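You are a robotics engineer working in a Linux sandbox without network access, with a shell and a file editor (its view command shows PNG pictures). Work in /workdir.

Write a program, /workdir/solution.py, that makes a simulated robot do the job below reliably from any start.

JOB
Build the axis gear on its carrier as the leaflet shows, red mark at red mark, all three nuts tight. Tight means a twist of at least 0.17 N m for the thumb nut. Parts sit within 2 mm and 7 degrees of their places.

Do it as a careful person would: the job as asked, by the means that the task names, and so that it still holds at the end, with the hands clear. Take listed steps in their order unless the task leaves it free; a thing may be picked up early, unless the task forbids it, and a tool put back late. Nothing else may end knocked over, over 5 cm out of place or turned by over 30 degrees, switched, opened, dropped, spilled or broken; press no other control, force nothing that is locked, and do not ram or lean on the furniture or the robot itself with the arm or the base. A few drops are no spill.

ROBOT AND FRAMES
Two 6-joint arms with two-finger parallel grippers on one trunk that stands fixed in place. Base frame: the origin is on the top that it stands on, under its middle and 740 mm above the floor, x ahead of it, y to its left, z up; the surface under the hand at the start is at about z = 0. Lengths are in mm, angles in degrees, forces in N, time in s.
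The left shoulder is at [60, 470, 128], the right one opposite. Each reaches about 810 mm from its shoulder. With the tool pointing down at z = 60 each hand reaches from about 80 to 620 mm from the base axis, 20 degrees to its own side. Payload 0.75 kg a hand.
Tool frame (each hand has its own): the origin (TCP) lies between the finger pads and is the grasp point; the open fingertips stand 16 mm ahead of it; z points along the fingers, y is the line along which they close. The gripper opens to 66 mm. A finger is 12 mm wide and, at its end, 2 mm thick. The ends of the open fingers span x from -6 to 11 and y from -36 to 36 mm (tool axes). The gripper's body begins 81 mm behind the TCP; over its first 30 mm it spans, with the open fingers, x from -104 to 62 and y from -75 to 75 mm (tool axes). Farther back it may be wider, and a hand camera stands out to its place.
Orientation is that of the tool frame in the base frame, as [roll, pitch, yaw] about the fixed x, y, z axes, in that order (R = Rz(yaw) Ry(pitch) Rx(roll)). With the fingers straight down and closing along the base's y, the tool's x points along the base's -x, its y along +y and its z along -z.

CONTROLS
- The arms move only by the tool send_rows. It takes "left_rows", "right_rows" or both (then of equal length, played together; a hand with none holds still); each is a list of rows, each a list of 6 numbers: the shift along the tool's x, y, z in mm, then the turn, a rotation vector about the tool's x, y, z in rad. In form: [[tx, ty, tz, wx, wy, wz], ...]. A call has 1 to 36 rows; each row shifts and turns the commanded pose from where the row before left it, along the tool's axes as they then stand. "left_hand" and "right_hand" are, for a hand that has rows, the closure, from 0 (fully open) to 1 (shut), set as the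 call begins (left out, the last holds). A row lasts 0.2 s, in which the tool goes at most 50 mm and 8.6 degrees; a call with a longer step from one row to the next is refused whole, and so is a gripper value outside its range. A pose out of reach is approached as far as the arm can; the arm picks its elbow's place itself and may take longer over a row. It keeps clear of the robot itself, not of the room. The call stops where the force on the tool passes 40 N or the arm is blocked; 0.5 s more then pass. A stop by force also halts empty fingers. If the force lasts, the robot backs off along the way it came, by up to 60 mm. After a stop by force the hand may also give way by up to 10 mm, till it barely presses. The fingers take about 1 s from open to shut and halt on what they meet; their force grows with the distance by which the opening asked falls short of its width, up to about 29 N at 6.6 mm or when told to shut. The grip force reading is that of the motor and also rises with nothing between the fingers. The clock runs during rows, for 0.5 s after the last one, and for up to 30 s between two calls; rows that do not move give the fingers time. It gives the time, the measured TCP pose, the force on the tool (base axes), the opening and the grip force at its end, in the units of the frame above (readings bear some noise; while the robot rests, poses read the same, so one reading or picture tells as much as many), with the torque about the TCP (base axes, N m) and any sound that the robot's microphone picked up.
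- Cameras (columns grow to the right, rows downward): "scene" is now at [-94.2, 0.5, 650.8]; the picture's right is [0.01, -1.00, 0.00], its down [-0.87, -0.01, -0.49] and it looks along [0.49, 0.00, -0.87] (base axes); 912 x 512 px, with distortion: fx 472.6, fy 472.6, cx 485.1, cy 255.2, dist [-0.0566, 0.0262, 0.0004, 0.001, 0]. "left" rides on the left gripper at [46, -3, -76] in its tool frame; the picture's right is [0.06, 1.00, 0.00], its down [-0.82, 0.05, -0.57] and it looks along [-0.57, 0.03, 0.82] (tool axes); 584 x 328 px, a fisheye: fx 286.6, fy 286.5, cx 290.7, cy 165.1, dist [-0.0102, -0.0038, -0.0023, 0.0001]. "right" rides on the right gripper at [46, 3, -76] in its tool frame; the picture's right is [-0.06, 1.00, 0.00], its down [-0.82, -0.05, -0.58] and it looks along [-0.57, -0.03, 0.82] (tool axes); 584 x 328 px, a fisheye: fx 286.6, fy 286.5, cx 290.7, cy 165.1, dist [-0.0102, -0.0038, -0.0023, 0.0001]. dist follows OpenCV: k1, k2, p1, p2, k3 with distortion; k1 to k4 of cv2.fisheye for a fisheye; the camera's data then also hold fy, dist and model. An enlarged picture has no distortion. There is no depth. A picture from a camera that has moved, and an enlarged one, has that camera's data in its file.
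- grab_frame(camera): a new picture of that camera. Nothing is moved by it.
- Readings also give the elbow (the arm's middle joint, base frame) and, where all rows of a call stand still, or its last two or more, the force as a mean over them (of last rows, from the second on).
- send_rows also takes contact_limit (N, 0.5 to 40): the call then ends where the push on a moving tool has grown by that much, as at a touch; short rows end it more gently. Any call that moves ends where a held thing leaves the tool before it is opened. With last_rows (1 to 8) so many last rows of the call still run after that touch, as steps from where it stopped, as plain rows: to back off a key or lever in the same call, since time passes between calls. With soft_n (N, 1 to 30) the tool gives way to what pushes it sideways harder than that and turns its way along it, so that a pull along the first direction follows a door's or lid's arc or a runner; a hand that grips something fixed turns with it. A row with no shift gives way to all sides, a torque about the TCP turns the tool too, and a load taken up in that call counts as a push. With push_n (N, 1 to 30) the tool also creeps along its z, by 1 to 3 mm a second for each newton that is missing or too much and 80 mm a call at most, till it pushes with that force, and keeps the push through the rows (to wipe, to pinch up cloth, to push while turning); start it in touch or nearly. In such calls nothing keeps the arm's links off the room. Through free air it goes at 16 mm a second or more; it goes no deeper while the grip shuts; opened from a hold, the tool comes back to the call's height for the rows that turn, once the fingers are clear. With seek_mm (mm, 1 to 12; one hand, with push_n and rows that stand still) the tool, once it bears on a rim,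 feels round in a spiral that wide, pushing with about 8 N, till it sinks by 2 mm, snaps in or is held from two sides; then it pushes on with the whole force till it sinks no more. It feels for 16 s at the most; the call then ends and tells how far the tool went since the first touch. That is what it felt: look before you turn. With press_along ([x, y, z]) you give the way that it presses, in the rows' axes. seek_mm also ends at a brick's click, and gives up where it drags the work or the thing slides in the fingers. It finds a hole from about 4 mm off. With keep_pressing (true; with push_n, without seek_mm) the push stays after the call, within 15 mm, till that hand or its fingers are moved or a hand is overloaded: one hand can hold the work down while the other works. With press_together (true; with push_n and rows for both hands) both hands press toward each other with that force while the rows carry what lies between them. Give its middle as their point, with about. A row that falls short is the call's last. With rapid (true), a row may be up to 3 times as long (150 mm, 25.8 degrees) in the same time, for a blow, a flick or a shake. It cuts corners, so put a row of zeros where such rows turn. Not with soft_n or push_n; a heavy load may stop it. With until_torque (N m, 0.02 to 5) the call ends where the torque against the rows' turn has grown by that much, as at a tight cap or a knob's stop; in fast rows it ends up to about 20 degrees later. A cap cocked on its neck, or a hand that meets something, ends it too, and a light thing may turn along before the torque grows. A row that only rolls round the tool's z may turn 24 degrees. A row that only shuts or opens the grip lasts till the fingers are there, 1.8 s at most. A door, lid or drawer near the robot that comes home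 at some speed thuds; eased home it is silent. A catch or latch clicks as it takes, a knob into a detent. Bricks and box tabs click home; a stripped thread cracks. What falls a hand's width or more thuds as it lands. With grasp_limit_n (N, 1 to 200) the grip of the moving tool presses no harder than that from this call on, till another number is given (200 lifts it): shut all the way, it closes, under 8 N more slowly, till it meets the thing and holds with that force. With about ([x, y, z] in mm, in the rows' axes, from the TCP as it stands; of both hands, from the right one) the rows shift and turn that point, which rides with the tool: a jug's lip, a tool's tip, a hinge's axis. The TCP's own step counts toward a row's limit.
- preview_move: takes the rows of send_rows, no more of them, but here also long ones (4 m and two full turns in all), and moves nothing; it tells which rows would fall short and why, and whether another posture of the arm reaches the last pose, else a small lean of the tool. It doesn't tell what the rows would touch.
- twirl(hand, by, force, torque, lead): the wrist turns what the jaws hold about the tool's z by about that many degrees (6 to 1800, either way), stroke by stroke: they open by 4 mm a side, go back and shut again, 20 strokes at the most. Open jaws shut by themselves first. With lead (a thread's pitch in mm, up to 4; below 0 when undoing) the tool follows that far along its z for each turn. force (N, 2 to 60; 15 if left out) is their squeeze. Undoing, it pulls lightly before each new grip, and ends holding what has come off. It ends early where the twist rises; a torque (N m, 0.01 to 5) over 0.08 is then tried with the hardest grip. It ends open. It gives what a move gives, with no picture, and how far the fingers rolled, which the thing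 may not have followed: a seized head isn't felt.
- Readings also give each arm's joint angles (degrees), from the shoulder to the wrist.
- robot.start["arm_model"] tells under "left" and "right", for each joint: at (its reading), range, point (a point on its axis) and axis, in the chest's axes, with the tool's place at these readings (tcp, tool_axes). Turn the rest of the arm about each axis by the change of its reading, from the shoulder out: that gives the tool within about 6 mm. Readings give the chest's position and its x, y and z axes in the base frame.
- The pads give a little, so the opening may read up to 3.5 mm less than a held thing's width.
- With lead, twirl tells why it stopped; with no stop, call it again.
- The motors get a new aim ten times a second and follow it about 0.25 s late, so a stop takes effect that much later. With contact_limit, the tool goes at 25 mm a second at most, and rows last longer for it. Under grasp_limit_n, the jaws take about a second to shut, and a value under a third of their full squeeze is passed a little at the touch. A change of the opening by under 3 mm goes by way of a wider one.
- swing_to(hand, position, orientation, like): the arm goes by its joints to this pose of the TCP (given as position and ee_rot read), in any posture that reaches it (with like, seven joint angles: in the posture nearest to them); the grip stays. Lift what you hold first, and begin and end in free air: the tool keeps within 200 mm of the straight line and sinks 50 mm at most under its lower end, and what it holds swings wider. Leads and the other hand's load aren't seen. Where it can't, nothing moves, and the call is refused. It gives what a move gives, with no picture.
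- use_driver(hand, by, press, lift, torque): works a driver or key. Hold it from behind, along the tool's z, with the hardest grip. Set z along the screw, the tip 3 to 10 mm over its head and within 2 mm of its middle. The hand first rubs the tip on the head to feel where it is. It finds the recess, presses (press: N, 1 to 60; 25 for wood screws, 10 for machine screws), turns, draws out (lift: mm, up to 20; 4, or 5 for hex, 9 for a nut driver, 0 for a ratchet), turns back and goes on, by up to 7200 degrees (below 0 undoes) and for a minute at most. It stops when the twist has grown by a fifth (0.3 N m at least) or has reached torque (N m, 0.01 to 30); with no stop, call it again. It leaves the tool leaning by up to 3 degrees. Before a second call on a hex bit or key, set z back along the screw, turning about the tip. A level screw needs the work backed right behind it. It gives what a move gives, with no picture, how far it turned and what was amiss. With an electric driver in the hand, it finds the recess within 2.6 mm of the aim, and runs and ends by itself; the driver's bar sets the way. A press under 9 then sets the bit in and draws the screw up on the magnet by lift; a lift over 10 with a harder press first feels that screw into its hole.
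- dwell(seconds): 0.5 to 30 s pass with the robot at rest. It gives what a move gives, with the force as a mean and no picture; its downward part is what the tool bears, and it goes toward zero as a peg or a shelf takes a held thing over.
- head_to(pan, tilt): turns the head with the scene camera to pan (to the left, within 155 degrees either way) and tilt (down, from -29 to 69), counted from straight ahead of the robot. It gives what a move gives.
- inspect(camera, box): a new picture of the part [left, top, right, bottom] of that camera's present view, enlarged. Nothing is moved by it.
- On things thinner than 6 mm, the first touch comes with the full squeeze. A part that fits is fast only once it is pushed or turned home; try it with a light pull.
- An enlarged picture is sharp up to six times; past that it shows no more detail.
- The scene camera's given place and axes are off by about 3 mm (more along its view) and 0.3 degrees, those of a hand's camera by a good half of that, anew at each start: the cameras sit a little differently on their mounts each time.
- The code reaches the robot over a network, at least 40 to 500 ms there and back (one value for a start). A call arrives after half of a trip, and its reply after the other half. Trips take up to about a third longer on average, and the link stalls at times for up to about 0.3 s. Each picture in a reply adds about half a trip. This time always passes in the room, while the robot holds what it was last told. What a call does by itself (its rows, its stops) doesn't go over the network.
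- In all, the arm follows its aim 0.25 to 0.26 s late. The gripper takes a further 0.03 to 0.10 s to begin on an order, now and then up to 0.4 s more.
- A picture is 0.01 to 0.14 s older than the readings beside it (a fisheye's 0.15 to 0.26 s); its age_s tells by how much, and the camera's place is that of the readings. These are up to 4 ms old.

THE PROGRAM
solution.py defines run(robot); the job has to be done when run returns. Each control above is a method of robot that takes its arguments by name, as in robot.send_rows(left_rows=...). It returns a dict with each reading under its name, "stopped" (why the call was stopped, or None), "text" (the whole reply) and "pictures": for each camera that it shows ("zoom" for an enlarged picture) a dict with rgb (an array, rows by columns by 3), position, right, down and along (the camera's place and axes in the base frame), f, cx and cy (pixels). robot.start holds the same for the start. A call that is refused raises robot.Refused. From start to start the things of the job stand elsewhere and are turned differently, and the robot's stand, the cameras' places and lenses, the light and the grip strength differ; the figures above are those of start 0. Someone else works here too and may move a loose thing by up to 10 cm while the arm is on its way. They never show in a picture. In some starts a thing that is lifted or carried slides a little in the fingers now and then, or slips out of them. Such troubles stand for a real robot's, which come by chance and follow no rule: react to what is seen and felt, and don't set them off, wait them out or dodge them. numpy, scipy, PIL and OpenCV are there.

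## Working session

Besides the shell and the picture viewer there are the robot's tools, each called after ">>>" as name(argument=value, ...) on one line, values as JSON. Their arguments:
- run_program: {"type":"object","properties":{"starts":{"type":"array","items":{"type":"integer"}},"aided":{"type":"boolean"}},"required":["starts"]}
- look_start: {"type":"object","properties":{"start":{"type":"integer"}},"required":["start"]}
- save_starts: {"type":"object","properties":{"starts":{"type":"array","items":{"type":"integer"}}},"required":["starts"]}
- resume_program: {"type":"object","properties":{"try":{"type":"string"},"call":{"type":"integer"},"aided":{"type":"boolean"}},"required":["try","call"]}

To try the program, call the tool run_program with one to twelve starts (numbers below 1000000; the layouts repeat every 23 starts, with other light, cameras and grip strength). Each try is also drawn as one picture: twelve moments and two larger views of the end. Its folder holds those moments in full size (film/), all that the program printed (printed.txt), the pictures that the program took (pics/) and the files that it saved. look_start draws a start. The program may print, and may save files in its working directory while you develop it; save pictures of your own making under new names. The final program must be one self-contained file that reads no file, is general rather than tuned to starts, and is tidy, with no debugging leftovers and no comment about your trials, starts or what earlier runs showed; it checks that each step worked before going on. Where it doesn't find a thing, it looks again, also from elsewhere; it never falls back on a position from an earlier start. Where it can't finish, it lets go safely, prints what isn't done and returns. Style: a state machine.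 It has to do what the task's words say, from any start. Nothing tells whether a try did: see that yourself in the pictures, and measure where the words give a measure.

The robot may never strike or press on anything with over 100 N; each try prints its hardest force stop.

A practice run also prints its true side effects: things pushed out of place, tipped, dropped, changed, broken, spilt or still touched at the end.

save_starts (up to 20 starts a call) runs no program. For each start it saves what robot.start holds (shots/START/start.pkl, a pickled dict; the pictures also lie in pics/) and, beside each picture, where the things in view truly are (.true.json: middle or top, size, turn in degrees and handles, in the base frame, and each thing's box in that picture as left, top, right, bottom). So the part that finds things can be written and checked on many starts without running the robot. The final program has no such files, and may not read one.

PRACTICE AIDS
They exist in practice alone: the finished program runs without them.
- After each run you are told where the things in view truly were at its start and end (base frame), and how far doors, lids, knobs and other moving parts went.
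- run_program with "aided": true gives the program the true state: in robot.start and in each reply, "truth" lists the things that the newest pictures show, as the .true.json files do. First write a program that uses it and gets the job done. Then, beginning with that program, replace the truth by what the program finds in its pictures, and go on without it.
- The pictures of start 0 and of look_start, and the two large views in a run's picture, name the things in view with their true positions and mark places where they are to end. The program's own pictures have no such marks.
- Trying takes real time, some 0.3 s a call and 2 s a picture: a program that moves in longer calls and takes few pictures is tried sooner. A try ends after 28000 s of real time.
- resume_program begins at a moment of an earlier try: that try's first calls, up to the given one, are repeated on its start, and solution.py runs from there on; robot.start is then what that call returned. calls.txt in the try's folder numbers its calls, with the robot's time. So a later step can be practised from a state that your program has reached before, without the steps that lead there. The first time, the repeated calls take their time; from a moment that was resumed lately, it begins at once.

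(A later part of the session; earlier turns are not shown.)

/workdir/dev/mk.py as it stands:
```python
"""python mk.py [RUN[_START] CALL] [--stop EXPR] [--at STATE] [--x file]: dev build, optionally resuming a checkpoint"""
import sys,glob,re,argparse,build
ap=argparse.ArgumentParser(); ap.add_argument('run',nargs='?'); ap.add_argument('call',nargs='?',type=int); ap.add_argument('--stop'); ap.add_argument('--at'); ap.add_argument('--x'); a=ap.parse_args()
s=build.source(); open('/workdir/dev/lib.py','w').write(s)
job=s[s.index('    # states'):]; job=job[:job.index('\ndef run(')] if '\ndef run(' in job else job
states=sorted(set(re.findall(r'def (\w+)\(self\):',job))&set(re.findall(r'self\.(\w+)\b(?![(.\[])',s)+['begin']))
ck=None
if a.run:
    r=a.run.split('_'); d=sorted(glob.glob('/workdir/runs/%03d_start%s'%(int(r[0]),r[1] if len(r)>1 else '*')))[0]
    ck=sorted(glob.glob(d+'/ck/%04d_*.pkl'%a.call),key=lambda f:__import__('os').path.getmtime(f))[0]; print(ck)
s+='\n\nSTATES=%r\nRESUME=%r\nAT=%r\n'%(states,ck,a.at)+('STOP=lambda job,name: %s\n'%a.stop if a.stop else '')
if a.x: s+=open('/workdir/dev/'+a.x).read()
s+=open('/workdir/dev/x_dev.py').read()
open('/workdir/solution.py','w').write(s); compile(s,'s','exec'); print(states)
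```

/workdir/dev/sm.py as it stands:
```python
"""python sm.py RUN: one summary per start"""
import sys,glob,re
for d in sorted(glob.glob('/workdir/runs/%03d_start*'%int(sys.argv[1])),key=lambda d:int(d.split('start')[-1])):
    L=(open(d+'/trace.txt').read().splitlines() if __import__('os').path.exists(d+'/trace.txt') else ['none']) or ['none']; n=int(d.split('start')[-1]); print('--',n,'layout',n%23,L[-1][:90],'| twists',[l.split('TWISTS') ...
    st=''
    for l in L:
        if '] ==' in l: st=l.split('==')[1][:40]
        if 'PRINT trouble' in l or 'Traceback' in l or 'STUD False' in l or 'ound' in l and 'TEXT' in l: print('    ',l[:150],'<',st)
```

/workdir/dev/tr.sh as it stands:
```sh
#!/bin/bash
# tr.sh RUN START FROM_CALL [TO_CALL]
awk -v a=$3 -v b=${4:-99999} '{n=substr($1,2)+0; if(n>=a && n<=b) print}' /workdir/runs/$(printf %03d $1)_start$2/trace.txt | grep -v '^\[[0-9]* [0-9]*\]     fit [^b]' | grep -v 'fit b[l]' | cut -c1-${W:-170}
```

```bash
cd /workdir/dev; cp -r ../src src_028; python mk.py
```

```text
['approach', 'begin', 'bring', 'calibrate', 'check', 'choose', 'finish', 'grasp', 'insert', 'let_go', 'recover', 'release', 'screw', 'search', 'set_down', 'survey', 'tighten']
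```

>>> run_program(starts=[160,168,176,177,178,179,180,181])

```text
start 160: the program ran to its end; ended at 1037 s after 544 calls; force stops 0; side effects: none; picture: runs/028_start160/film.png
truly, at the start (base frame, mm): pin ring middle [256.0, 139.0, 13.0], turned -93.0 degrees; gold cam middle [147.0, 6.0, 5.0], turned -84.0 degrees; blue disc middle [95.0, 302.0, 5.0], turned -45.0 degrees; black cam middle [596.0, 197.0, 5.0], turned 152.0 degrees; red disc middle [370.0, 335.0, 5.0], turned 136.0 degrees; ring pin middle [222.0, -117.0, 24.0], turned -67.0 degrees; ring pin middle [183.0, -85.0, 24.0], turned -34.0 degrees; ring pin middle [527.0, -374.0, 24.0], turned 115.0 degrees; ring pin middle [101.0, -259.0, 24.0], turned -46.0 degrees; ring pin middle [423.0, 43.0, 24.0], turned 178.0 degrees; ring pin middle [124.0, -43.0, 24.0], turned -103.0 degrees; ring pin middle [434.0, -380.0, 24.0], turned 70.0 degrees; roller sleeve middle [136.0, -285.0, 17.0], turned -113.0 degrees; roller sleeve middle [450.0, -105.0, 17.0], turned -176.0 degrees; roller sleeve middle [176.0, -33.0, 17.0], turned 170.0 degrees; carrier cover middle [411.0, 121.0, 11.0], turned 172.0 degrees
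truly, at the end (base frame, mm): pin ring middle [305.0, -30.0, 31.0], turned -90.0 degrees; gold cam middle [305.0, -33.0, 37.0], turned -90.0 degrees; blue disc middle [305.0, -33.0, 37.0], turned -91.0 degrees; black cam middle [305.0, -27.0, 47.0], turned -90.0 degrees; red disc middle [305.0, -26.0, 47.0], turned 90.0 degrees; ring pin middle [305.0, -82.0, 42.0], turned -50.0 degrees; ring pin middle [355.0, -18.0, 42.0], turned -59.0 degrees; ring pin middle [264.0, -62.0, 42.0], turned 163.0 degrees; ring pin middle [282.0, 17.0, 42.0], turned -34.0 degrees; ring pin middle [345.0, -63.0, 42.0], turned -177.0 degrees; ring pin middle [328.0, 17.0, 42.0], turned -137.0 degrees; ring pin middle [254.0, -18.0, 42.0], turned 116.0 degrees; roller sleeve middle [291.0, -54.0, 49.0], turned -110.0 degrees; roller sleeve middle [333.0, -30.0, 49.0], turned 168.0 degrees; roller sleeve middle [291.0, -5.0, 49.0], turned 170.0 degrees; carrier cover middle [302.0, -36.0, 77.0], turned 150.0 degrees
calls 544 real 1493 s left 0

start 168: the program ran to its end; ended at 1152 s after 569 calls; force stops 0; side effects: none; picture: runs/028_start168/film.png
truly, at the start (base frame, mm): pin ring middle [156.0, 244.0, 13.0], turned 94.0 degrees; gold cam middle [418.0, 450.0, 5.0], turned -24.0 degrees; blue disc middle [212.0, 485.0, 5.0], turned 172.0 degrees; black cam middle [290.0, 240.0, 5.0], turned -22.0 degrees; red disc middle [376.0, 337.0, 5.0], turned -177.0 degrees; ring pin middle [376.0, -61.0, 24.0], turned 36.0 degrees; ring pin middle [80.0, 16.0, 24.0], turned -171.0 degrees; ring pin middle [133.0, -40.0, 24.0], turned -67.0 degrees; ring pin middle [91.0, -275.0, 24.0], turned 17.0 degrees; ring pin middle [363.0, 45.0, 24.0], turned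 173.0 degrees; ring pin middle [375.0, -13.0, 24.0], turned 144.0 degrees; ring pin middle [82.0, -21.0, 24.0], turned 108.0 degrees; roller sleeve middle [143.0, -80.0, 17.0], turned -9.0 degrees; roller sleeve middle [464.0, -265.0, 17.0], turned -121.0 degrees; roller sleeve middle [136.0, 38.0, 17.0], turned -164.0 degrees; carrier cover middle [391.0, -144.0, 11.0], turned -100.0 degrees
truly, at the end (base frame, mm): pin ring middle [255.0, 70.0, 31.0], turned -91.0 degrees; gold cam middle [255.0, 67.0, 37.0], turned -93.0 degrees; blue disc middle [254.0, 67.0, 37.0], turned 30.0 degrees; black cam middle [255.0, 73.0, 47.0], turned -91.0 degrees; red disc middle [255.0, 73.0, 47.0], turned 150.0 degrees; ring pin middle [305.0, 81.0, 42.0], turned -94.0 degrees; ring pin middle [232.0, 117.0, 42.0], turned 110.0 degrees; ring pin middle [278.0, 117.0, 42.0], turned -52.0 degrees; ring pin middle [213.0, 38.0, 42.0], turned 124.0 degrees; ring pin middle [254.0, 18.0, 42.0], turned 145.0 degrees; ring pin middle [295.0, 37.0, 42.0], turned 145.0 degrees; ring pin middle [204.0, 82.0, 42.0], turned 62.0 degrees; roller sleeve middle [241.0, 95.0, 49.0], turned 58.0 degrees; roller sleeve middle [241.0, 46.0, 49.0], turned -108.0 degrees; roller sleeve middle [283.0, 70.0, 49.0], turned -131.0 degrees; carrier cover middle [262.0, 70.0, 77.0], turned -90.0 degrees
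trouble: the ring is not where it was
calls 569 real 1693 s left 0

start 176: the program ran to its end; ended at 1116 s after 626 calls; force stops 0; side effects: none; picture: runs/028_start176/film.png
truly, at the start (base frame, mm): pin ring middle [123.0, 143.0, 13.0], turned 65.0 degrees; gold cam middle [363.0, 150.0, 5.0], turned 80.0 degrees; blue disc middle [243.0, 329.0, 5.0], turned 5.0 degrees; black cam middle [415.0, 399.0, 5.0], turned 159.0 degrees; red disc middle [388.0, 250.0, 5.0], turned -113.0 degrees; ring pin middle [72.0, -284.0, 24.0], turned -64.0 degrees; ring pin middle [322.0, -334.0, 24.0], turned -25.0 degrees; ring pin middle [429.0, 69.0, 24.0], turned -88.0 degrees; ring pin middle [184.0, -37.0, 24.0], turned -166.0 degrees; ring pin middle [175.0, 18.0, 24.0], turned -91.0 degrees; ring pin middle [473.0, -221.0, 24.0], turned 136.0 degrees; ring pin middle [377.0, -90.0, 24.0], turned -117.0 degrees; roller sleeve middle [116.0, -260.0, 17.0], turned -176.0 degrees; roller sleeve middle [100.0, -222.0, 17.0], turned 95.0 degrees; roller sleeve middle [168.0, -347.0, 17.0], turned 38.0 degrees; carrier cover middle [446.0, -131.0, 11.0], turned 167.0 degrees
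truly, at the end (base frame, mm): pin ring middle [305.0, 20.0, 31.0], turned -92.0 degrees; gold cam middle [305.0, 17.0, 37.0], turned -91.0 degrees; blue disc middle [305.0, 17.0, 37.0], turned -90.0 degrees; black cam middle [305.0, 23.0, 47.0], turned -91.0 degrees; red disc middle [306.0, 23.0, 47.0], turned -149.0 degrees; ring pin middle [255.0, 33.0, 42.0], turned 178.0 degrees; ring pin middle [263.0, -11.0, 42.0], turned -12.0 degrees; ring pin middle [345.0, -14.0, 42.0], turned -100.0 degrees; ring pin middle [330.0, 66.0, 42.0], turned -153.0 degrees; ring pin middle [356.0, 29.0, 42.0], turned -13.0 degrees; ring pin middle [284.0, 68.0, 42.0], turned -154.0 degrees; ring pin middle [304.0, -32.0, 42.0], turned -91.0 degrees; roller sleeve middle [333.0, 21.0, 49.0], turned -58.0 degrees; carrier cover middle [302.0, 14.0, 77.0], turned 150.0 degrees; thumb nut middle [291.0, 44.0, 86.0], turned 84.0 degrees; thumb nut middle [333.0, 20.0, 86.0], turned -149.0 degrees
trouble: the ring is not where it was
trouble: the left arm fell short: stopped in row 15 (left hand): the held thing left the tool; the commanded pose is now the measured one
trouble: the right arm fell short: stopped in row 10 (right hand): the held thing left the tool; the commanded pose is now the measured one
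calls 626 real 1598 s left 0

start 177: the program ran to its end; ended at 1092 s after 582 calls; force stops 0; side effects: none; picture: runs/028_start177/film.png
truly, at the start (base frame, mm): pin ring middle [140.0, 253.0, 13.0], turned -168.0 degrees; gold cam middle [262.0, 238.0, 5.0], turned -97.0 degrees; blue disc middle [299.0, 420.0, 5.0], turned 97.0 degrees; black cam middle [161.0, 25.0, 5.0], turned 149.0 degrees; red disc middle [436.0, 366.0, 5.0], turned 145.0 degrees; ring pin middle [504.0, -26.0, 24.0], turned -140.0 degrees; ring pin middle [437.0, -68.0, 24.0], turned 92.0 degrees; ring pin middle [180.0, -97.0, 24.0], turned -15.0 degrees; ring pin middle [416.0, -226.0, 24.0], turned -88.0 degrees; ring pin middle [294.0, -307.0, 28.0], turned -124.0 degrees; ring pin middle [172.0, -58.0, 24.0], turned 169.0 degrees; ring pin middle [511.0, 79.0, 24.0], turned 99.0 degrees; roller sleeve middle [183.0, -213.0, 17.0], turned -71.0 degrees; roller sleeve middle [271.0, 156.0, 17.0], turned -112.0 degrees; roller sleeve middle [483.0, -220.0, 17.0], turned 47.0 degrees; carrier cover middle [334.0, 164.0, 11.0], turned 100.0 degrees
truly, at the end (base frame, mm): pin ring middle [305.0, 20.0, 31.0], turned -89.0 degrees; gold cam middle [305.0, 17.0, 37.0], turned -88.0 degrees; blue disc middle [305.0, 17.0, 37.0], turned -30.0 degrees; black cam middle [305.0, 23.0, 47.0], turned -91.0 degrees; red disc middle [305.0, 23.0, 47.0], turned 90.0 degrees; ring pin middle [346.0, -12.0, 42.0], turned -111.0 degrees; ring pin middle [305.0, -32.0, 42.0], turned 168.0 degrees; ring pin middle [282.0, 66.0, 42.0], turned 13.0 degrees; ring pin middle [254.0, 31.0, 42.0], turned -40.0 degrees; ring pin middle [265.0, -13.0, 42.0], turned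 -107.0 degrees; ring pin middle [327.0, 67.0, 42.0], turned -178.0 degrees; ring pin middle [356.0, 32.0, 42.0], turned 145.0 degrees; roller sleeve middle [291.0, 45.0, 49.0], turned -56.0 degrees; roller sleeve middle [333.0, 20.0, 49.0], turned -100.0 degrees; roller sleeve middle [291.0, -4.0, 49.0], turned 76.0 degrees; carrier cover middle [302.0, 26.0, 77.0], turned 30.0 degrees
trouble: the thumb nut is not where it was
calls 582 real 1570 s left 0

start 178: the program ran to its end; ended at 421 s after 302 calls; force stops 0; side effects: none; picture: runs/028_start178/film.png
truly, at the start (base frame, mm): pin ring middle [246.0, 260.0, 13.0], turned 3.0 degrees; gold cam middle [409.0, 289.0, 5.0], turned -77.0 degrees; blue disc middle [202.0, 427.0, 5.0], turned -32.0 degrees; black cam middle [362.0, 237.0, 5.0], turned -20.0 degrees; red disc middle [548.0, 337.0, 5.0], turned 73.0 degrees; ring pin middle [439.0, -59.0, 24.0], turned 79.0 degrees; ring pin middle [368.0, 137.0, 24.0], turned -61.0 degrees; ring pin middle [235.0, -363.0, 24.0], turned -166.0 degrees; ring pin middle [151.0, -162.0, 24.0], turned -29.0 degrees; ring pin middle [259.0, -432.0, 24.0], turned 65.0 degrees; ring pin middle [460.0, -230.0, 24.0], turned 122.0 degrees; ring pin middle [185.0, -94.0, 24.0], turned -31.0 degrees; roller sleeve middle [393.0, -393.0, 17.0], turned -140.0 degrees; roller sleeve middle [104.0, -72.0, 17.0], turned -107.0 degrees; roller sleeve middle [79.0, -34.0, 17.0], turned -69.0 degrees; carrier cover middle [468.0, -166.0, 11.0], turned 89.0 degrees
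truly, at the end (base frame, mm): pin ring middle [305.0, 20.0, 31.0], turned -89.0 degrees; gold cam middle [305.0, 17.0, 37.0], turned -92.0 degrees; blue disc middle [162.0, 446.0, 5.0], turned -56.0 degrees; black cam middle [362.0, 237.0, 5.0], turned -20.0 degrees; red disc middle [548.0, 337.0, 5.0], turned 73.0 degrees; ring pin middle [439.0, -59.0, 24.0], turned 79.0 degrees; ring pin middle [368.0, 137.0, 24.0], turned -61.0 degrees; ring pin middle [235.0, -363.0, 24.0], turned -166.0 degrees; ring pin middle [151.0, -162.0, 24.0], turned -29.0 degrees; ring pin middle [259.0, -432.0, 24.0], turned 65.0 degrees; ring pin middle [460.0, -230.0, 24.0], turned 122.0 degrees; ring pin middle [185.0, -94.0, 24.0], turned -31.0 degrees; roller sleeve middle [393.0, -393.0, 17.0], turned -140.0 degrees; roller sleeve middle [104.0, -72.0, 17.0], turned -107.0 degrees; roller sleeve middle [79.0, -34.0, 17.0], turned -69.0 degrees; carrier cover middle [468.0, -166.0, 11.0], turned 89.0 degrees
trouble: the ring sits badly
trouble: the left arm fell short: stopped in row 9 (left hand): the held thing left the tool; the commanded pose is now the measured one
trouble: the blue disc is not where it was
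trouble: the left arm fell short: out of reach
trouble: the left arm fell short: out of reach
trouble: the left arm fell short: out of reach
trouble: the left arm fell short: out of reach
trouble: the left arm fell short: out of reach
trouble: the left arm fell short: out of reach
trouble: the left arm fell short: out of reach
trouble: the left arm fell short: out of reach
calls 302 real 835 s left 17

start 179: the program ran to its end; ended at 1172 s after 565 calls; force stops 0; side effects: none; picture: runs/028_start179/film.png
truly, at the start (base frame, mm): pin ring middle [128.0, 268.0, 13.0], turned 12.0 degrees; gold cam middle [430.0, 275.0, 5.0], turned 95.0 degrees; blue disc middle [381.0, 428.0, 5.0], turned -23.0 degrees; black cam middle [103.0, 57.0, 5.0], turned 51.0 degrees; red disc middle [552.0, 363.0, 5.0], turned -18.0 degrees; ring pin middle [152.0, -12.0, 24.0], turned 38.0 degrees; ring pin middle [510.0, -217.0, 24.0], turned -175.0 degrees; ring pin middle [318.0, 228.0, 24.0], turned 32.0 degrees; ring pin middle [99.0, -154.0, 24.0], turned -84.0 degrees; ring pin middle [395.0, -248.0, 24.0], turned -19.0 degrees; ring pin middle [385.0, 190.0, 24.0], turned -171.0 degrees; ring pin middle [192.0, 44.0, 24.0], turned -5.0 degrees; roller sleeve middle [430.0, 48.0, 17.0], turned -55.0 degrees; roller sleeve middle [443.0, -12.0, 17.0], turned 42.0 degrees; roller sleeve middle [187.0, -16.0, 17.0], turned 31.0 degrees; carrier cover middle [444.0, -110.0, 11.0], turned -80.0 degrees
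truly, at the end (base frame, mm): pin ring middle [305.0, 70.0, 31.0], turned -91.0 degrees; gold cam middle [305.0, 67.0, 37.0], turned -90.0 degrees; blue disc middle [305.0, 67.0, 37.0], turned -31.0 degrees; black cam middle [305.0, 73.0, 47.0], turned -92.0 degrees; red disc middle [306.0, 73.0, 47.0], turned -91.0 degrees; ring pin middle [328.0, 116.0, 42.0], turned 53.0 degrees; ring pin middle [264.0, 39.0, 42.0], turned 138.0 degrees; ring pin middle [356.0, 81.0, 42.0], turned 79.0 degrees; ring pin middle [283.0, 117.0, 42.0], turned -42.0 degrees; ring pin middle [255.0, 82.0, 42.0], turned 22.0 degrees; ring pin middle [345.0, 37.0, 42.0], turned 176.0 degrees; ring pin middle [305.0, 18.0, 42.0], turned -20.0 degrees; roller sleeve middle [291.0, 46.0, 49.0], turned 70.0 degrees; roller sleeve middle [291.0, 95.0, 49.0], turned 15.0 degrees; carrier cover middle [312.0, 70.0, 77.0], turned -90.0 degrees; thumb nut middle [291.0, 94.0, 86.0], turned 23.0 degrees
calls 565 real 1600 s left 0

start 180: the program ran to its end; ended at 1226 s after 696 calls; force stops 0; side effects: none; picture: runs/028_start180/film.png
truly, at the start (base frame, mm): pin ring middle [303.0, 410.0, 13.0], turned 111.0 degrees; gold cam middle [316.0, 214.0, 5.0], turned 94.0 degrees; blue disc middle [152.0, 105.0, 5.0], turned 42.0 degrees; black cam middle [251.0, 278.0, 5.0], turned 156.0 degrees; red disc middle [439.0, 246.0, 5.0], turned -81.0 degrees; ring pin middle [352.0, -387.0, 24.0], turned -128.0 degrees; ring pin middle [501.0, -186.0, 24.0], turned -126.0 degrees; ring pin middle [393.0, 48.0, 24.0], turned -139.0 degrees; ring pin middle [178.0, -236.0, 24.0], turned -65.0 degrees; ring pin middle [415.0, 85.0, 24.0], turned 178.0 degrees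; ring pin middle [146.0, 13.0, 24.0], turned -114.0 degrees; ring pin middle [163.0, -40.0, 24.0], turned -171.0 degrees; roller sleeve middle [418.0, 154.0, 17.0], turned 38.0 degrees; roller sleeve middle [462.0, 131.0, 17.0], turned -108.0 degrees; roller sleeve middle [85.0, -11.0, 17.0], turned 176.0 degrees; carrier cover middle [429.0, -66.0, 11.0], turned 70.0 degrees
truly, at the end (base frame, mm): pin ring middle [305.0, 70.0, 31.0], turned -90.0 degrees; gold cam middle [305.0, 67.0, 37.0], turned -91.0 degrees; blue disc middle [305.0, 67.0, 37.0], turned -30.0 degrees; black cam middle [305.0, 73.0, 47.0], turned -91.0 degrees; red disc middle [306.0, 73.0, 47.0], turned -90.0 degrees; ring pin middle [254.0, 82.0, 42.0], turned -70.0 degrees; ring pin middle [283.0, 117.0, 42.0], turned -40.0 degrees; ring pin middle [305.0, 18.0, 42.0], turned -171.0 degrees; ring pin middle [264.0, 38.0, 42.0], turned 14.0 degrees; ring pin middle [345.0, 37.0, 42.0], turned 161.0 degrees; ring pin middle [356.0, 81.0, 42.0], turned -33.0 degrees; ring pin middle [328.0, 117.0, 42.0], turned -146.0 degrees; roller sleeve middle [333.0, 70.0, 49.0], turned 36.0 degrees; roller sleeve middle [291.0, 94.0, 49.0], turned -153.0 degrees; roller sleeve middle [291.0, 46.0, 49.0], turned 118.0 degrees; carrier cover middle [302.0, 77.0, 77.0], turned 30.0 degrees
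trouble: the left arm fell short: stopped in row 12 (left hand): the held thing left the tool; the commanded pose is now the measured one
trouble: the right arm fell short: stopped in row 9 (right hand): the held thing left the tool; the commanded pose is now the measured one
trouble: the pin is not where it was
trouble: the cover is not where it was
calls 696 real 1710 s left 0

start 181: the program ran to its end; ended at 1141 s after 614 calls; force stops 0; side effects: none; picture: runs/028_start181/film.png
truly, at the start (base frame, mm): pin ring middle [257.0, 205.0, 13.0], turned 169.0 degrees; gold cam middle [111.0, 99.0, 5.0], turned -22.0 degrees; blue disc middle [439.0, 184.0, 5.0], turned 127.0 degrees; black cam middle [579.0, 305.0, 5.0], turned 75.0 degrees; red disc middle [319.0, 383.0, 5.0], turned 2.0 degrees; ring pin middle [412.0, -114.0, 24.0], turned -178.0 degrees; ring pin middle [503.0, -166.0, 24.0], turned 133.0 degrees; ring pin middle [454.0, -17.0, 24.0], turned 48.0 degrees; ring pin middle [398.0, -144.0, 24.0], turned 144.0 degrees; ring pin middle [102.0, -152.0, 24.0], turned -123.0 degrees; ring pin middle [352.0, -328.0, 24.0], turned -169.0 degrees; ring pin middle [174.0, 92.0, 24.0], turned 159.0 degrees; roller sleeve middle [191.0, 47.0, 17.0], turned 135.0 degrees; roller sleeve middle [397.0, -284.0, 17.0], turned 98.0 degrees; roller sleeve middle [142.0, -338.0, 17.0], turned -64.0 degrees; carrier cover middle [141.0, -73.0, 11.0], turned -26.0 degrees
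truly, at the end (base frame, mm): pin ring middle [305.0, 20.0, 31.0], turned -91.0 degrees; gold cam middle [305.0, 17.0, 37.0], turned -90.0 degrees; blue disc middle [305.0, 17.0, 37.0], turned 89.0 degrees; black cam middle [305.0, 23.0, 47.0], turned -89.0 degrees; red disc middle [305.0, 24.0, 47.0], turned -31.0 degrees; ring pin middle [304.0, -32.0, 42.0], turned -148.0 degrees; ring pin middle [255.0, 33.0, 42.0], turned 161.0 degrees; ring pin middle [345.0, -13.0, 42.0], turned 82.0 degrees; ring pin middle [356.0, 31.0, 42.0], turned -35.0 degrees; ring pin middle [283.0, 67.0, 42.0], turned -71.0 degrees; ring pin middle [264.0, -11.0, 42.0], turned -153.0 degrees; ring pin middle [328.0, 67.0, 42.0], turned 178.0 degrees; roller sleeve middle [333.0, 20.0, 49.0], turned 167.0 degrees; roller sleeve middle [291.0, 45.0, 49.0], turned 158.0 degrees; roller sleeve middle [291.0, -4.0, 49.0], turned -64.0 degrees; carrier cover middle [302.0, 26.0, 77.0], turned 30.0 degrees
trouble: the black cam is not where it was
calls 614 real 1614 s left 0
```

```bash
cd /workdir/dev; python sm.py 28 | cut -c1-260; grep -n 'trouble' ../runs/028_start178/trace.txt | cut -c1-150
```

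```text
-- 160 layout 22 [544 1037] PRINT calls 544 real 1493 s left 0 | twists ['[0.3  0.27]', '[0.33 0.36]', '[0.29 0.22]'] relays 1
-- 168 layout 7 [569 1152] PRINT calls 569 real 1693 s left 0 | twists ['[0.15 0.19]', '[0.23 0.17]', '[0.16 0.18 0.17 0.16]'] relays 2
     [50 85] PRINT trouble: the ring is not where it was <  approach ring left lean 0 cost 8.1  rin
-- 176 layout 15 [626 1116] PRINT calls 626 real 1598 s left 0 | twists ['[0.19 0.24]', '[0.13 0.23]', '[0.13 0.18 0.22]'] relays 3
     [53 74] PRINT trouble: the ring is not where it was <  approach ring left lean 0 cost 8.7  rin
     [149 240] PRINT trouble: the left arm fell short: stopped in row 15 (left hand): the held thing left the tool; the commanded pose is now the measured  <  bring red disc
     [193 309] PRINT trouble: the right arm fell short: stopped in row 10 (right hand): the held thing left the tool; the commanded pose is now the measure <  bring sleeve
-- 177 layout 16 [582 1092] PRINT calls 582 real 1570 s left 0 | twists ['[0.13 0.19 0.14 0.19]', '[0.16 0.17 0.22]', '[0.19 0.13 0.15 0.19]'] relays 3
     [351 606] PRINT trouble: the thumb nut is not where it was <  approach thumb nut right lean 0 cost 8.
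-- 178 layout 17 [302 418] PRINT calls 302 real 835 s left 17 | twists [] relays 7
     [71 100] PRINT trouble: the ring sits badly <  check ring
     [113 169] PRINT trouble: the left arm fell short: stopped in row 9 (left hand): the held thing left the tool; the commanded pose is now the measured o <  bring blue disc
     [134 197] PRINT trouble: the blue disc is not where it was <  approach blue disc left lean 0 cost 5.8
     [151 221] PRINT trouble: the left arm fell short: out of reach <  approach blue disc left lean -20 cost 1
     [170 247] PRINT trouble: the left arm fell short: out of reach <  approach blue disc left lean -20 cost 2
     [189 275] PRINT trouble: the left arm fell short: out of reach <  approach blue disc left lean -20 cost 5
     [208 304] PRINT trouble: the left arm fell short: out of reach <  approach blue disc left lean -30 cost 7
     [227 333] PRINT trouble: the left arm fell short: out of reach <  approach blue disc left lean -30 cost 8
     [246 359] PRINT trouble: the left arm fell short: out of reach <  approach blue disc left lean -20 cost 1
     [265 386] PRINT trouble: the left arm fell short: out of reach <  approach blue disc left lean -30 cost 1
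     [284 413] PRINT trouble: the left arm fell short: out of reach <  approach blue disc left lean -30 cost 1
-- 179 layout 18 [565 1172] PRINT calls 565 real 1600 s left 0 | twists ['[0.26 0.24]', '[0.23 0.29]', '[0.34 0.3 ]'] relays 3
-- 180 layout 19 [696 1226] PRINT calls 696 real 1710 s left 0 | twists ['[0.35 0.31]', '[0.23 0.24]', '[0.24 0.29]'] relays 5
     [89 147] PRINT trouble: the left arm fell short: stopped in row 12 (left hand): the held thing left the tool; the commanded pose is now the measured o <  bring blue disc
     [288 476] PRINT trouble: the right arm fell short: stopped in row 9 (right hand): the held thing left the tool; the commanded pose is now the measured <  bring pin
     [362 604] PRINT trouble: the pin is not where it was <  approach pin left lean 0 cost 1.5  pin 
     [414 695] PRINT trouble: the cover is not where it was <  approach cover right lean 20 cost 5.6  
-- 181 layout 20 [614 1141] PRINT calls 614 real 1614 s left 0 | twists ['[0.33 0.32]', '[0.21 0.29]', '[0.35 0.25]'] relays 4
     [106 168] PRINT trouble: the black cam is not where it was <  approach black cam left lean -10 cost 6
134:[71 100] PRINT trouble: the ring sits badly
196:[113 169] PRINT trouble: the left arm fell short: stopped in row 9 (left hand): the held thing left the tool; the commanded pose is now the measur
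263:[134 197] PRINT trouble: the blue disc is not where it was
337:[151 221] PRINT trouble: the left arm fell short: out of reach
408:[170 247] PRINT trouble: the left arm fell short: out of reach
482:[189 275] PRINT trouble: the left arm fell short: out of reach
553:[208 304] PRINT trouble: the left arm fell short: out of reach
626:[227 333] PRINT trouble: the left arm fell short: out of reach
698:[246 359] PRINT trouble: the left arm fell short: out of reach
771:[265 386] PRINT trouble: the left arm fell short: out of reach
840:[284 413] PRINT trouble: the left arm fell short: out of reach
```

```bash
cd /workdir/dev; W=260 ./tr.sh 28 178 45 215 | grep -v ' fit ' | grep -v '^$' | head -130
```

```text
[47 63]   look 21
[50 66]   look 22
[50 66] == search ring
[50 66] == choose ring
[50 66] == approach ring left lean 0 cost 8.3  ring [252.2  258.98   0.  ]
[53 71]   look 23
[53 71]     best ring share 0.61 n 544 [-0.45 -1.14 -0.83  0.04 -0.01 -0.18] rivals 0.32@4
[53 71] == grasp ring
[54 74]   miss [ 0.36 -0.09  0.44] dq [-0.11 -0.08  0.01  0.13 -0.04  0.06] F [ 0.9 -1.2  2.4]
[55 75]   grip 0 -> 26.5 24.8
[55 75] == bring ring
[58 80]   look 24
[58 80]     best ring share 0.56 n 508 [-0.17  8.47 -8.3   0.42  5.26  4.24] rivals 0.16@12 0.17@12 0.20@7 0.30@4 0.23@4
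[58 80] == insert ring
[59 84]   miss [-1.16  1.06 -6.16] dq [ 0.06  0.52  0.3   0.05 -0.32  0.2 ] F [ 0.5 -3.  -0.3]
[60 87]   miss [-0.14 -0.09  0.38] dq [ 0.02  0.02 -0.11 -0.02  0.17 -0.07] F [ 0.9 -0.3 -0.6]
[62 88]   look 25
[62 88]     best ring share 0.57 n 506 [-0.25 -0.38  0.08 -2.16  0.3  -0.57] rivals 
[63 92]   miss [-0.34  0.22  0.97] dq [-0.   -0.08 -0.08  0.09  0.18  0.18] F [ 0.8 -0.7 -1.1]
[64 93]   miss [-0.56  0.18  1.05] dq [ 0.01 -0.16  0.03  0.11  0.08  0.09] F [ 1.2 -1.7 -1. ]
[64 93] == release ring
[65 94]   grip 33.1 -> 32.9 0.1
[66 96] == check ring
[68 97]   look 26
[68 97]     best ring share 0.54 n 536 [-0.41  0.08  0.46  0.36  0.23 -1.58] rivals 0.25@4
[68 97]   SEAT ring [-0.41  0.08  0.46  0.36  0.23 -1.58]
[71 100]   look 27
[71 100]     best ring share 0.61 n 378 [-1.52 -0.    1.32 -0.21  0.57 -1.58] rivals 0.31@4
[71 100]   SEAT ring [-1.52 -0.    1.32 -0.21  0.57 -1.58]
[71 100] PRINT trouble: the ring sits badly
[71 100] == choose ring
[71 100] == approach ring left lean 0 cost 31.7  ring [310.24  19.73  18.32]
[74 106]   look 28
[74 106]     best ring share 0.60 n 437 [ 0.61 -0.05 -1.01 -0.03  0.07 -0.43] rivals 
[74 106] == grasp ring
[75 109]   miss [-0.56 -0.66  0.22] dq [ 0.07 -0.12  0.17  0.04 -0.29 -0.21] F [ 1.  -1.3  2.1]
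[76 110]   grip 0 -> 5.5 25.4
[76 110] == bring ring
[79 114]   look 29
[79 114]     best ring share 0.58 n 425 [-1.2  -1.66 -3.57 -1.46  3.34 -0.58] rivals 0.26@3 0.56@1 0.57@1
[79 114] == insert ring
[80 117]   miss [-0.7   0.48 -5.19] dq [-0.07  0.27  0.47  0.29 -0.49 -0.31] F [ 0.7 -0.8 -1.7]
[81 120]   miss [-0.83 -0.57 -1.17] dq [ 0.15  0.26 -0.21 -0.11  0.06  0.33] F [ 1.4 -1.7 -0.9]
[82 122]   miss [-0.12  0.62 -0.51] dq [-0.    0.27 -0.35 -0.01  0.49 -0.02] F [ 1.  -2.4 -0.8]
[84 124]   look 30
[84 124]     best ring share 0.58 n 423 [-0.29  0.82  0.02  0.32  0.33  0.76] rivals 
[85 128]   miss [-0.35  0.01  1.16] dq [ 0.05 -0.09 -0.06 -0.06  0.07  0.36] F [ 1.  -1.2 -1.8]
[86 129]   miss [-0.31 -0.35  2.24] dq [ 0.07 -0.21 -0.06 -0.07  0.11  0.18] F [ 1.1 -1.3  2.7]
[86 129] == release ring
[87 131]   grip 12 -> 12.0 0.0
[88 132] == check ring
[90 134]   look 31
[90 134]     best ring share 0.58 n 555 [-0.46  0.13  0.64  0.22  0.32  0.69] rivals 
[90 134]   SEAT ring [-0.46  0.13  0.64  0.22  0.32  0.69]
[90 134] == choose gold cam
[90 134] == approach gold cam left lean 0 cost 2.2  gold cam [415.13 288.07   0.  ]
[93 138]   look 32
[93 138]     best gold cam share 0.69 n 196 [ 1.48  0.5   0.67  0.    0.02 -1.89] rivals 
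[93 138] == grasp gold cam
[94 140]   miss [ 0.33  0.25 -0.39] dq [-0.04 -0.04  0.16 -0.03 -0.31 -0.12] F [ 0.8 -0.9  2.1]
[95 141]   grip 0 -> 25.0 24.7
[95 141] == bring gold cam
[98 146]   look 33
[98 146]     best gold cam share 0.63 n 136 [-0.4  -0.63 -0.33 -0.82  0.06  0.81] rivals 0.55@1
[98 146] == insert gold cam
[99 149]   miss [ 0.66 -0.3  -0.83] dq [ 0.05  0.28 -0.33 -0.24  0.18  0.07] F [ 1.7 -0.9  2. ]
[101 150]   look 34
[101 150]     best gold cam share 0.70 n 138 [ 0.05  0.32  0.14 -0.18  0.19  0.51] rivals 0.56@1
[102 153]   miss [-0.24  0.35  1.06] dq [ 0.05 -0.11 -0.   -0.11  0.14  0.33] F [ 2.3 -1.5  3. ]
[103 154]   miss [ 0.08 -0.07  0.52] dq [ 0.04 -0.14  0.16 -0.1  -0.18  0.27] F [ 1.5 -1.3  3.1]
[103 154] == release gold cam
[104 155]   grip 32.6 -> 33.1 0.2
[105 157] == check gold cam
[107 158]   look 35
[107 158]     best gold cam share 0.65 n 155 [-0.15  0.22  1.16 -0.69  0.26 -2.66] rivals 0.39@4 0.33@7
[107 158]   SEAT gold cam [-0.15  0.22  1.16 -0.69  0.26 -2.66]
[107 158] == choose blue disc
[107 158] == approach blue disc left lean 0 cost 5.8  blue disc [208.11 426.57   0.  ]
[110 162]   look 36
[110 162]     best blue disc share 0.69 n 303 [ 1.23 -0.82 -0.85 -0.06  0.13  0.17] rivals 
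[110 162] == grasp blue disc
[111 165]   miss [ 0.76 -0.81  0.18] dq [-0.09  0.26 -0.25  0.33  0.11 -0.41] F [ 1.8 -0.6  2.6]
[112 166]   grip 0 -> 30.5 25.0
[112 166] == bring blue disc
[113 169]   TEXT send_rows stopped in row 9 (left hand): the held thing left the tool; the commanded pose is now the measured one | left joints allow a turn about the tool's z of: [180.0, -160.0] / stopped in row 9 (left hand): the held thing left the tool; th
[113 169] PRINT trouble: the left arm fell short: stopped in row 9 (left hand): the held thing left the tool; the commanded pose is now the measured one
[113 169] == recover blue disc
[114 171]   grip 42 -> 42.2 0.1
[114 171] == survey blue disc
[131 176]   FOUND blue disc 243 410 0 s0.94 | red disc 553 336 0 s0.91 | black cam 368 237 0 s0.86 | sleeve 399 -393 0 s0.83 | cover 481 -166 0 s0.82 | thumb nut 104 -133 0 s0.80 | thumb nut 389 -207 0 s0.79 | sleeve 110 -72 0 s0.79 | thumb nut 326 -362 0 s0.7
[131 176] == calibrate blue disc
[131 176] == search blue disc
[131 176] == choose blue disc
[131 176] == approach blue disc left lean 0 cost 5.8  blue disc [243.28 409.8    0.  ]
[134 197]   look 50
[134 197]     best blue disc share 0.01 n 302 [ 0.71  0.73  0.25 -0.   -0.   -0.74] rivals 0.02@4 0.02@5 0.02@7 0.03@6 0.02@7 0.02@8 0.02@8
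[134 197] PRINT trouble: the blue disc is not where it was
[134 197] == recover blue disc
[135 198]   grip 42 -> 42.2 0.2
[135 198] == survey blue disc
[150 201]   FOUND red disc 553 336 0 s0.91 | black cam 368 237 0 s0.85 | sleeve 399 -393 0 s0.83 | cover 481 -166 0 s0.82 | thumb nut 104 -133 0 s0.80 | thumb nut 389 -207 0 s0.79 | sleeve 110 -72 0 s0.79 | thumb nut 326 -362 0 s0.78 | pin 157 -163 0 s0.78 | s
[150 201] == calibrate blue disc
[150 201] == search blue disc
[150 201] == choose blue disc
[150 201] == approach blue disc left lean -20 cost 11.5  blue disc [167.45 445.17   0.  ]
[151 221]   TEXT send_rows None | left hand out of reach, approached as far as the arm can: row 5 (row 5: the arm would meet the robot's body; short by 11.0 mm and 2.0 degrees) / left joints allow a turn about the tool's z of: [0.0, -40.0]
[151 221] PRINT trouble: the left arm fell short: out of reach
[151 221] == recover blue disc
[152 222]   grip 42 -> 42.2 0.0
[152 222] == survey blue disc
[169 227]   FOUND red disc 553 336 0 s0.91 | black cam 368 237 0 s0.85 | sleeve 399 -393 0 s0.83 | cover 481 -166 0 s0.82 | thumb nut 104 -133 0 s0.80 | thumb nut 389 -207 0 s0.79 | sleeve 110 -72 0 s0.79 | thumb nut 326 -362 0 s0.78 | pin 157 -163 0 s0.78 | s
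[169 227] == calibrate blue disc
[169 227] == search blue disc
[169 227] == choose blue disc
[169 227] == approach blue disc left lean -20 cost 20.8 relay [120.    97.06   0.  ] blue disc [167.45 445.17   0.  ]
[170 247]   TEXT send_rows None | left hand out of reach, approached as far as the arm can: row 5 (row 5: the arm would meet the robot's body; short by 10.0 mm and 2.0 degrees) / left joints allow a turn about the tool's z of: [0.0, -40.0]
[170 247] PRINT trouble: the left arm fell short: out of reach
[170 247] == recover blue disc
[171 248]   grip 42 -> 42.2 0.1
[171 248] == survey blue disc
[188 253]   FOUND red disc 553 336 0 s0.91 | black cam 368 237 0 s0.85 | sleeve 399 -393 0 s0.83 | cover 481 -166 0 s0.82 | thumb nut 104 -133 0 s0.80 | thumb nut 389 -207 0 s0.79 | sleeve 110 -72 0 s0.79 | thumb nut 326 -362 0 s0.79 | pin 157 -163 0 s0.78 | s
[188 253] == calibrate blue disc
[188 253] == search blue disc
[188 253] == choose blue disc
[188 253] == approach blue disc left lean -20 cost 50.8 relay [120.    97.06   0.  ] blue disc [167.45 445.17   0.  ]
[189 275]   TEXT send_rows None | left hand out of reach, approached as far as the arm can: row 5 (row 5: the arm would meet the robot's body; short by 10.0 mm and 2.0 degrees) / left joints allow a turn about the tool's z of: [0.0, -40.0]
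[189 275] PRINT trouble: the left arm fell short: out of reach
[189 275] == recover blue disc
[190 276]   grip 42 -> 42.2 0.2
[190 276] == survey blue disc
```

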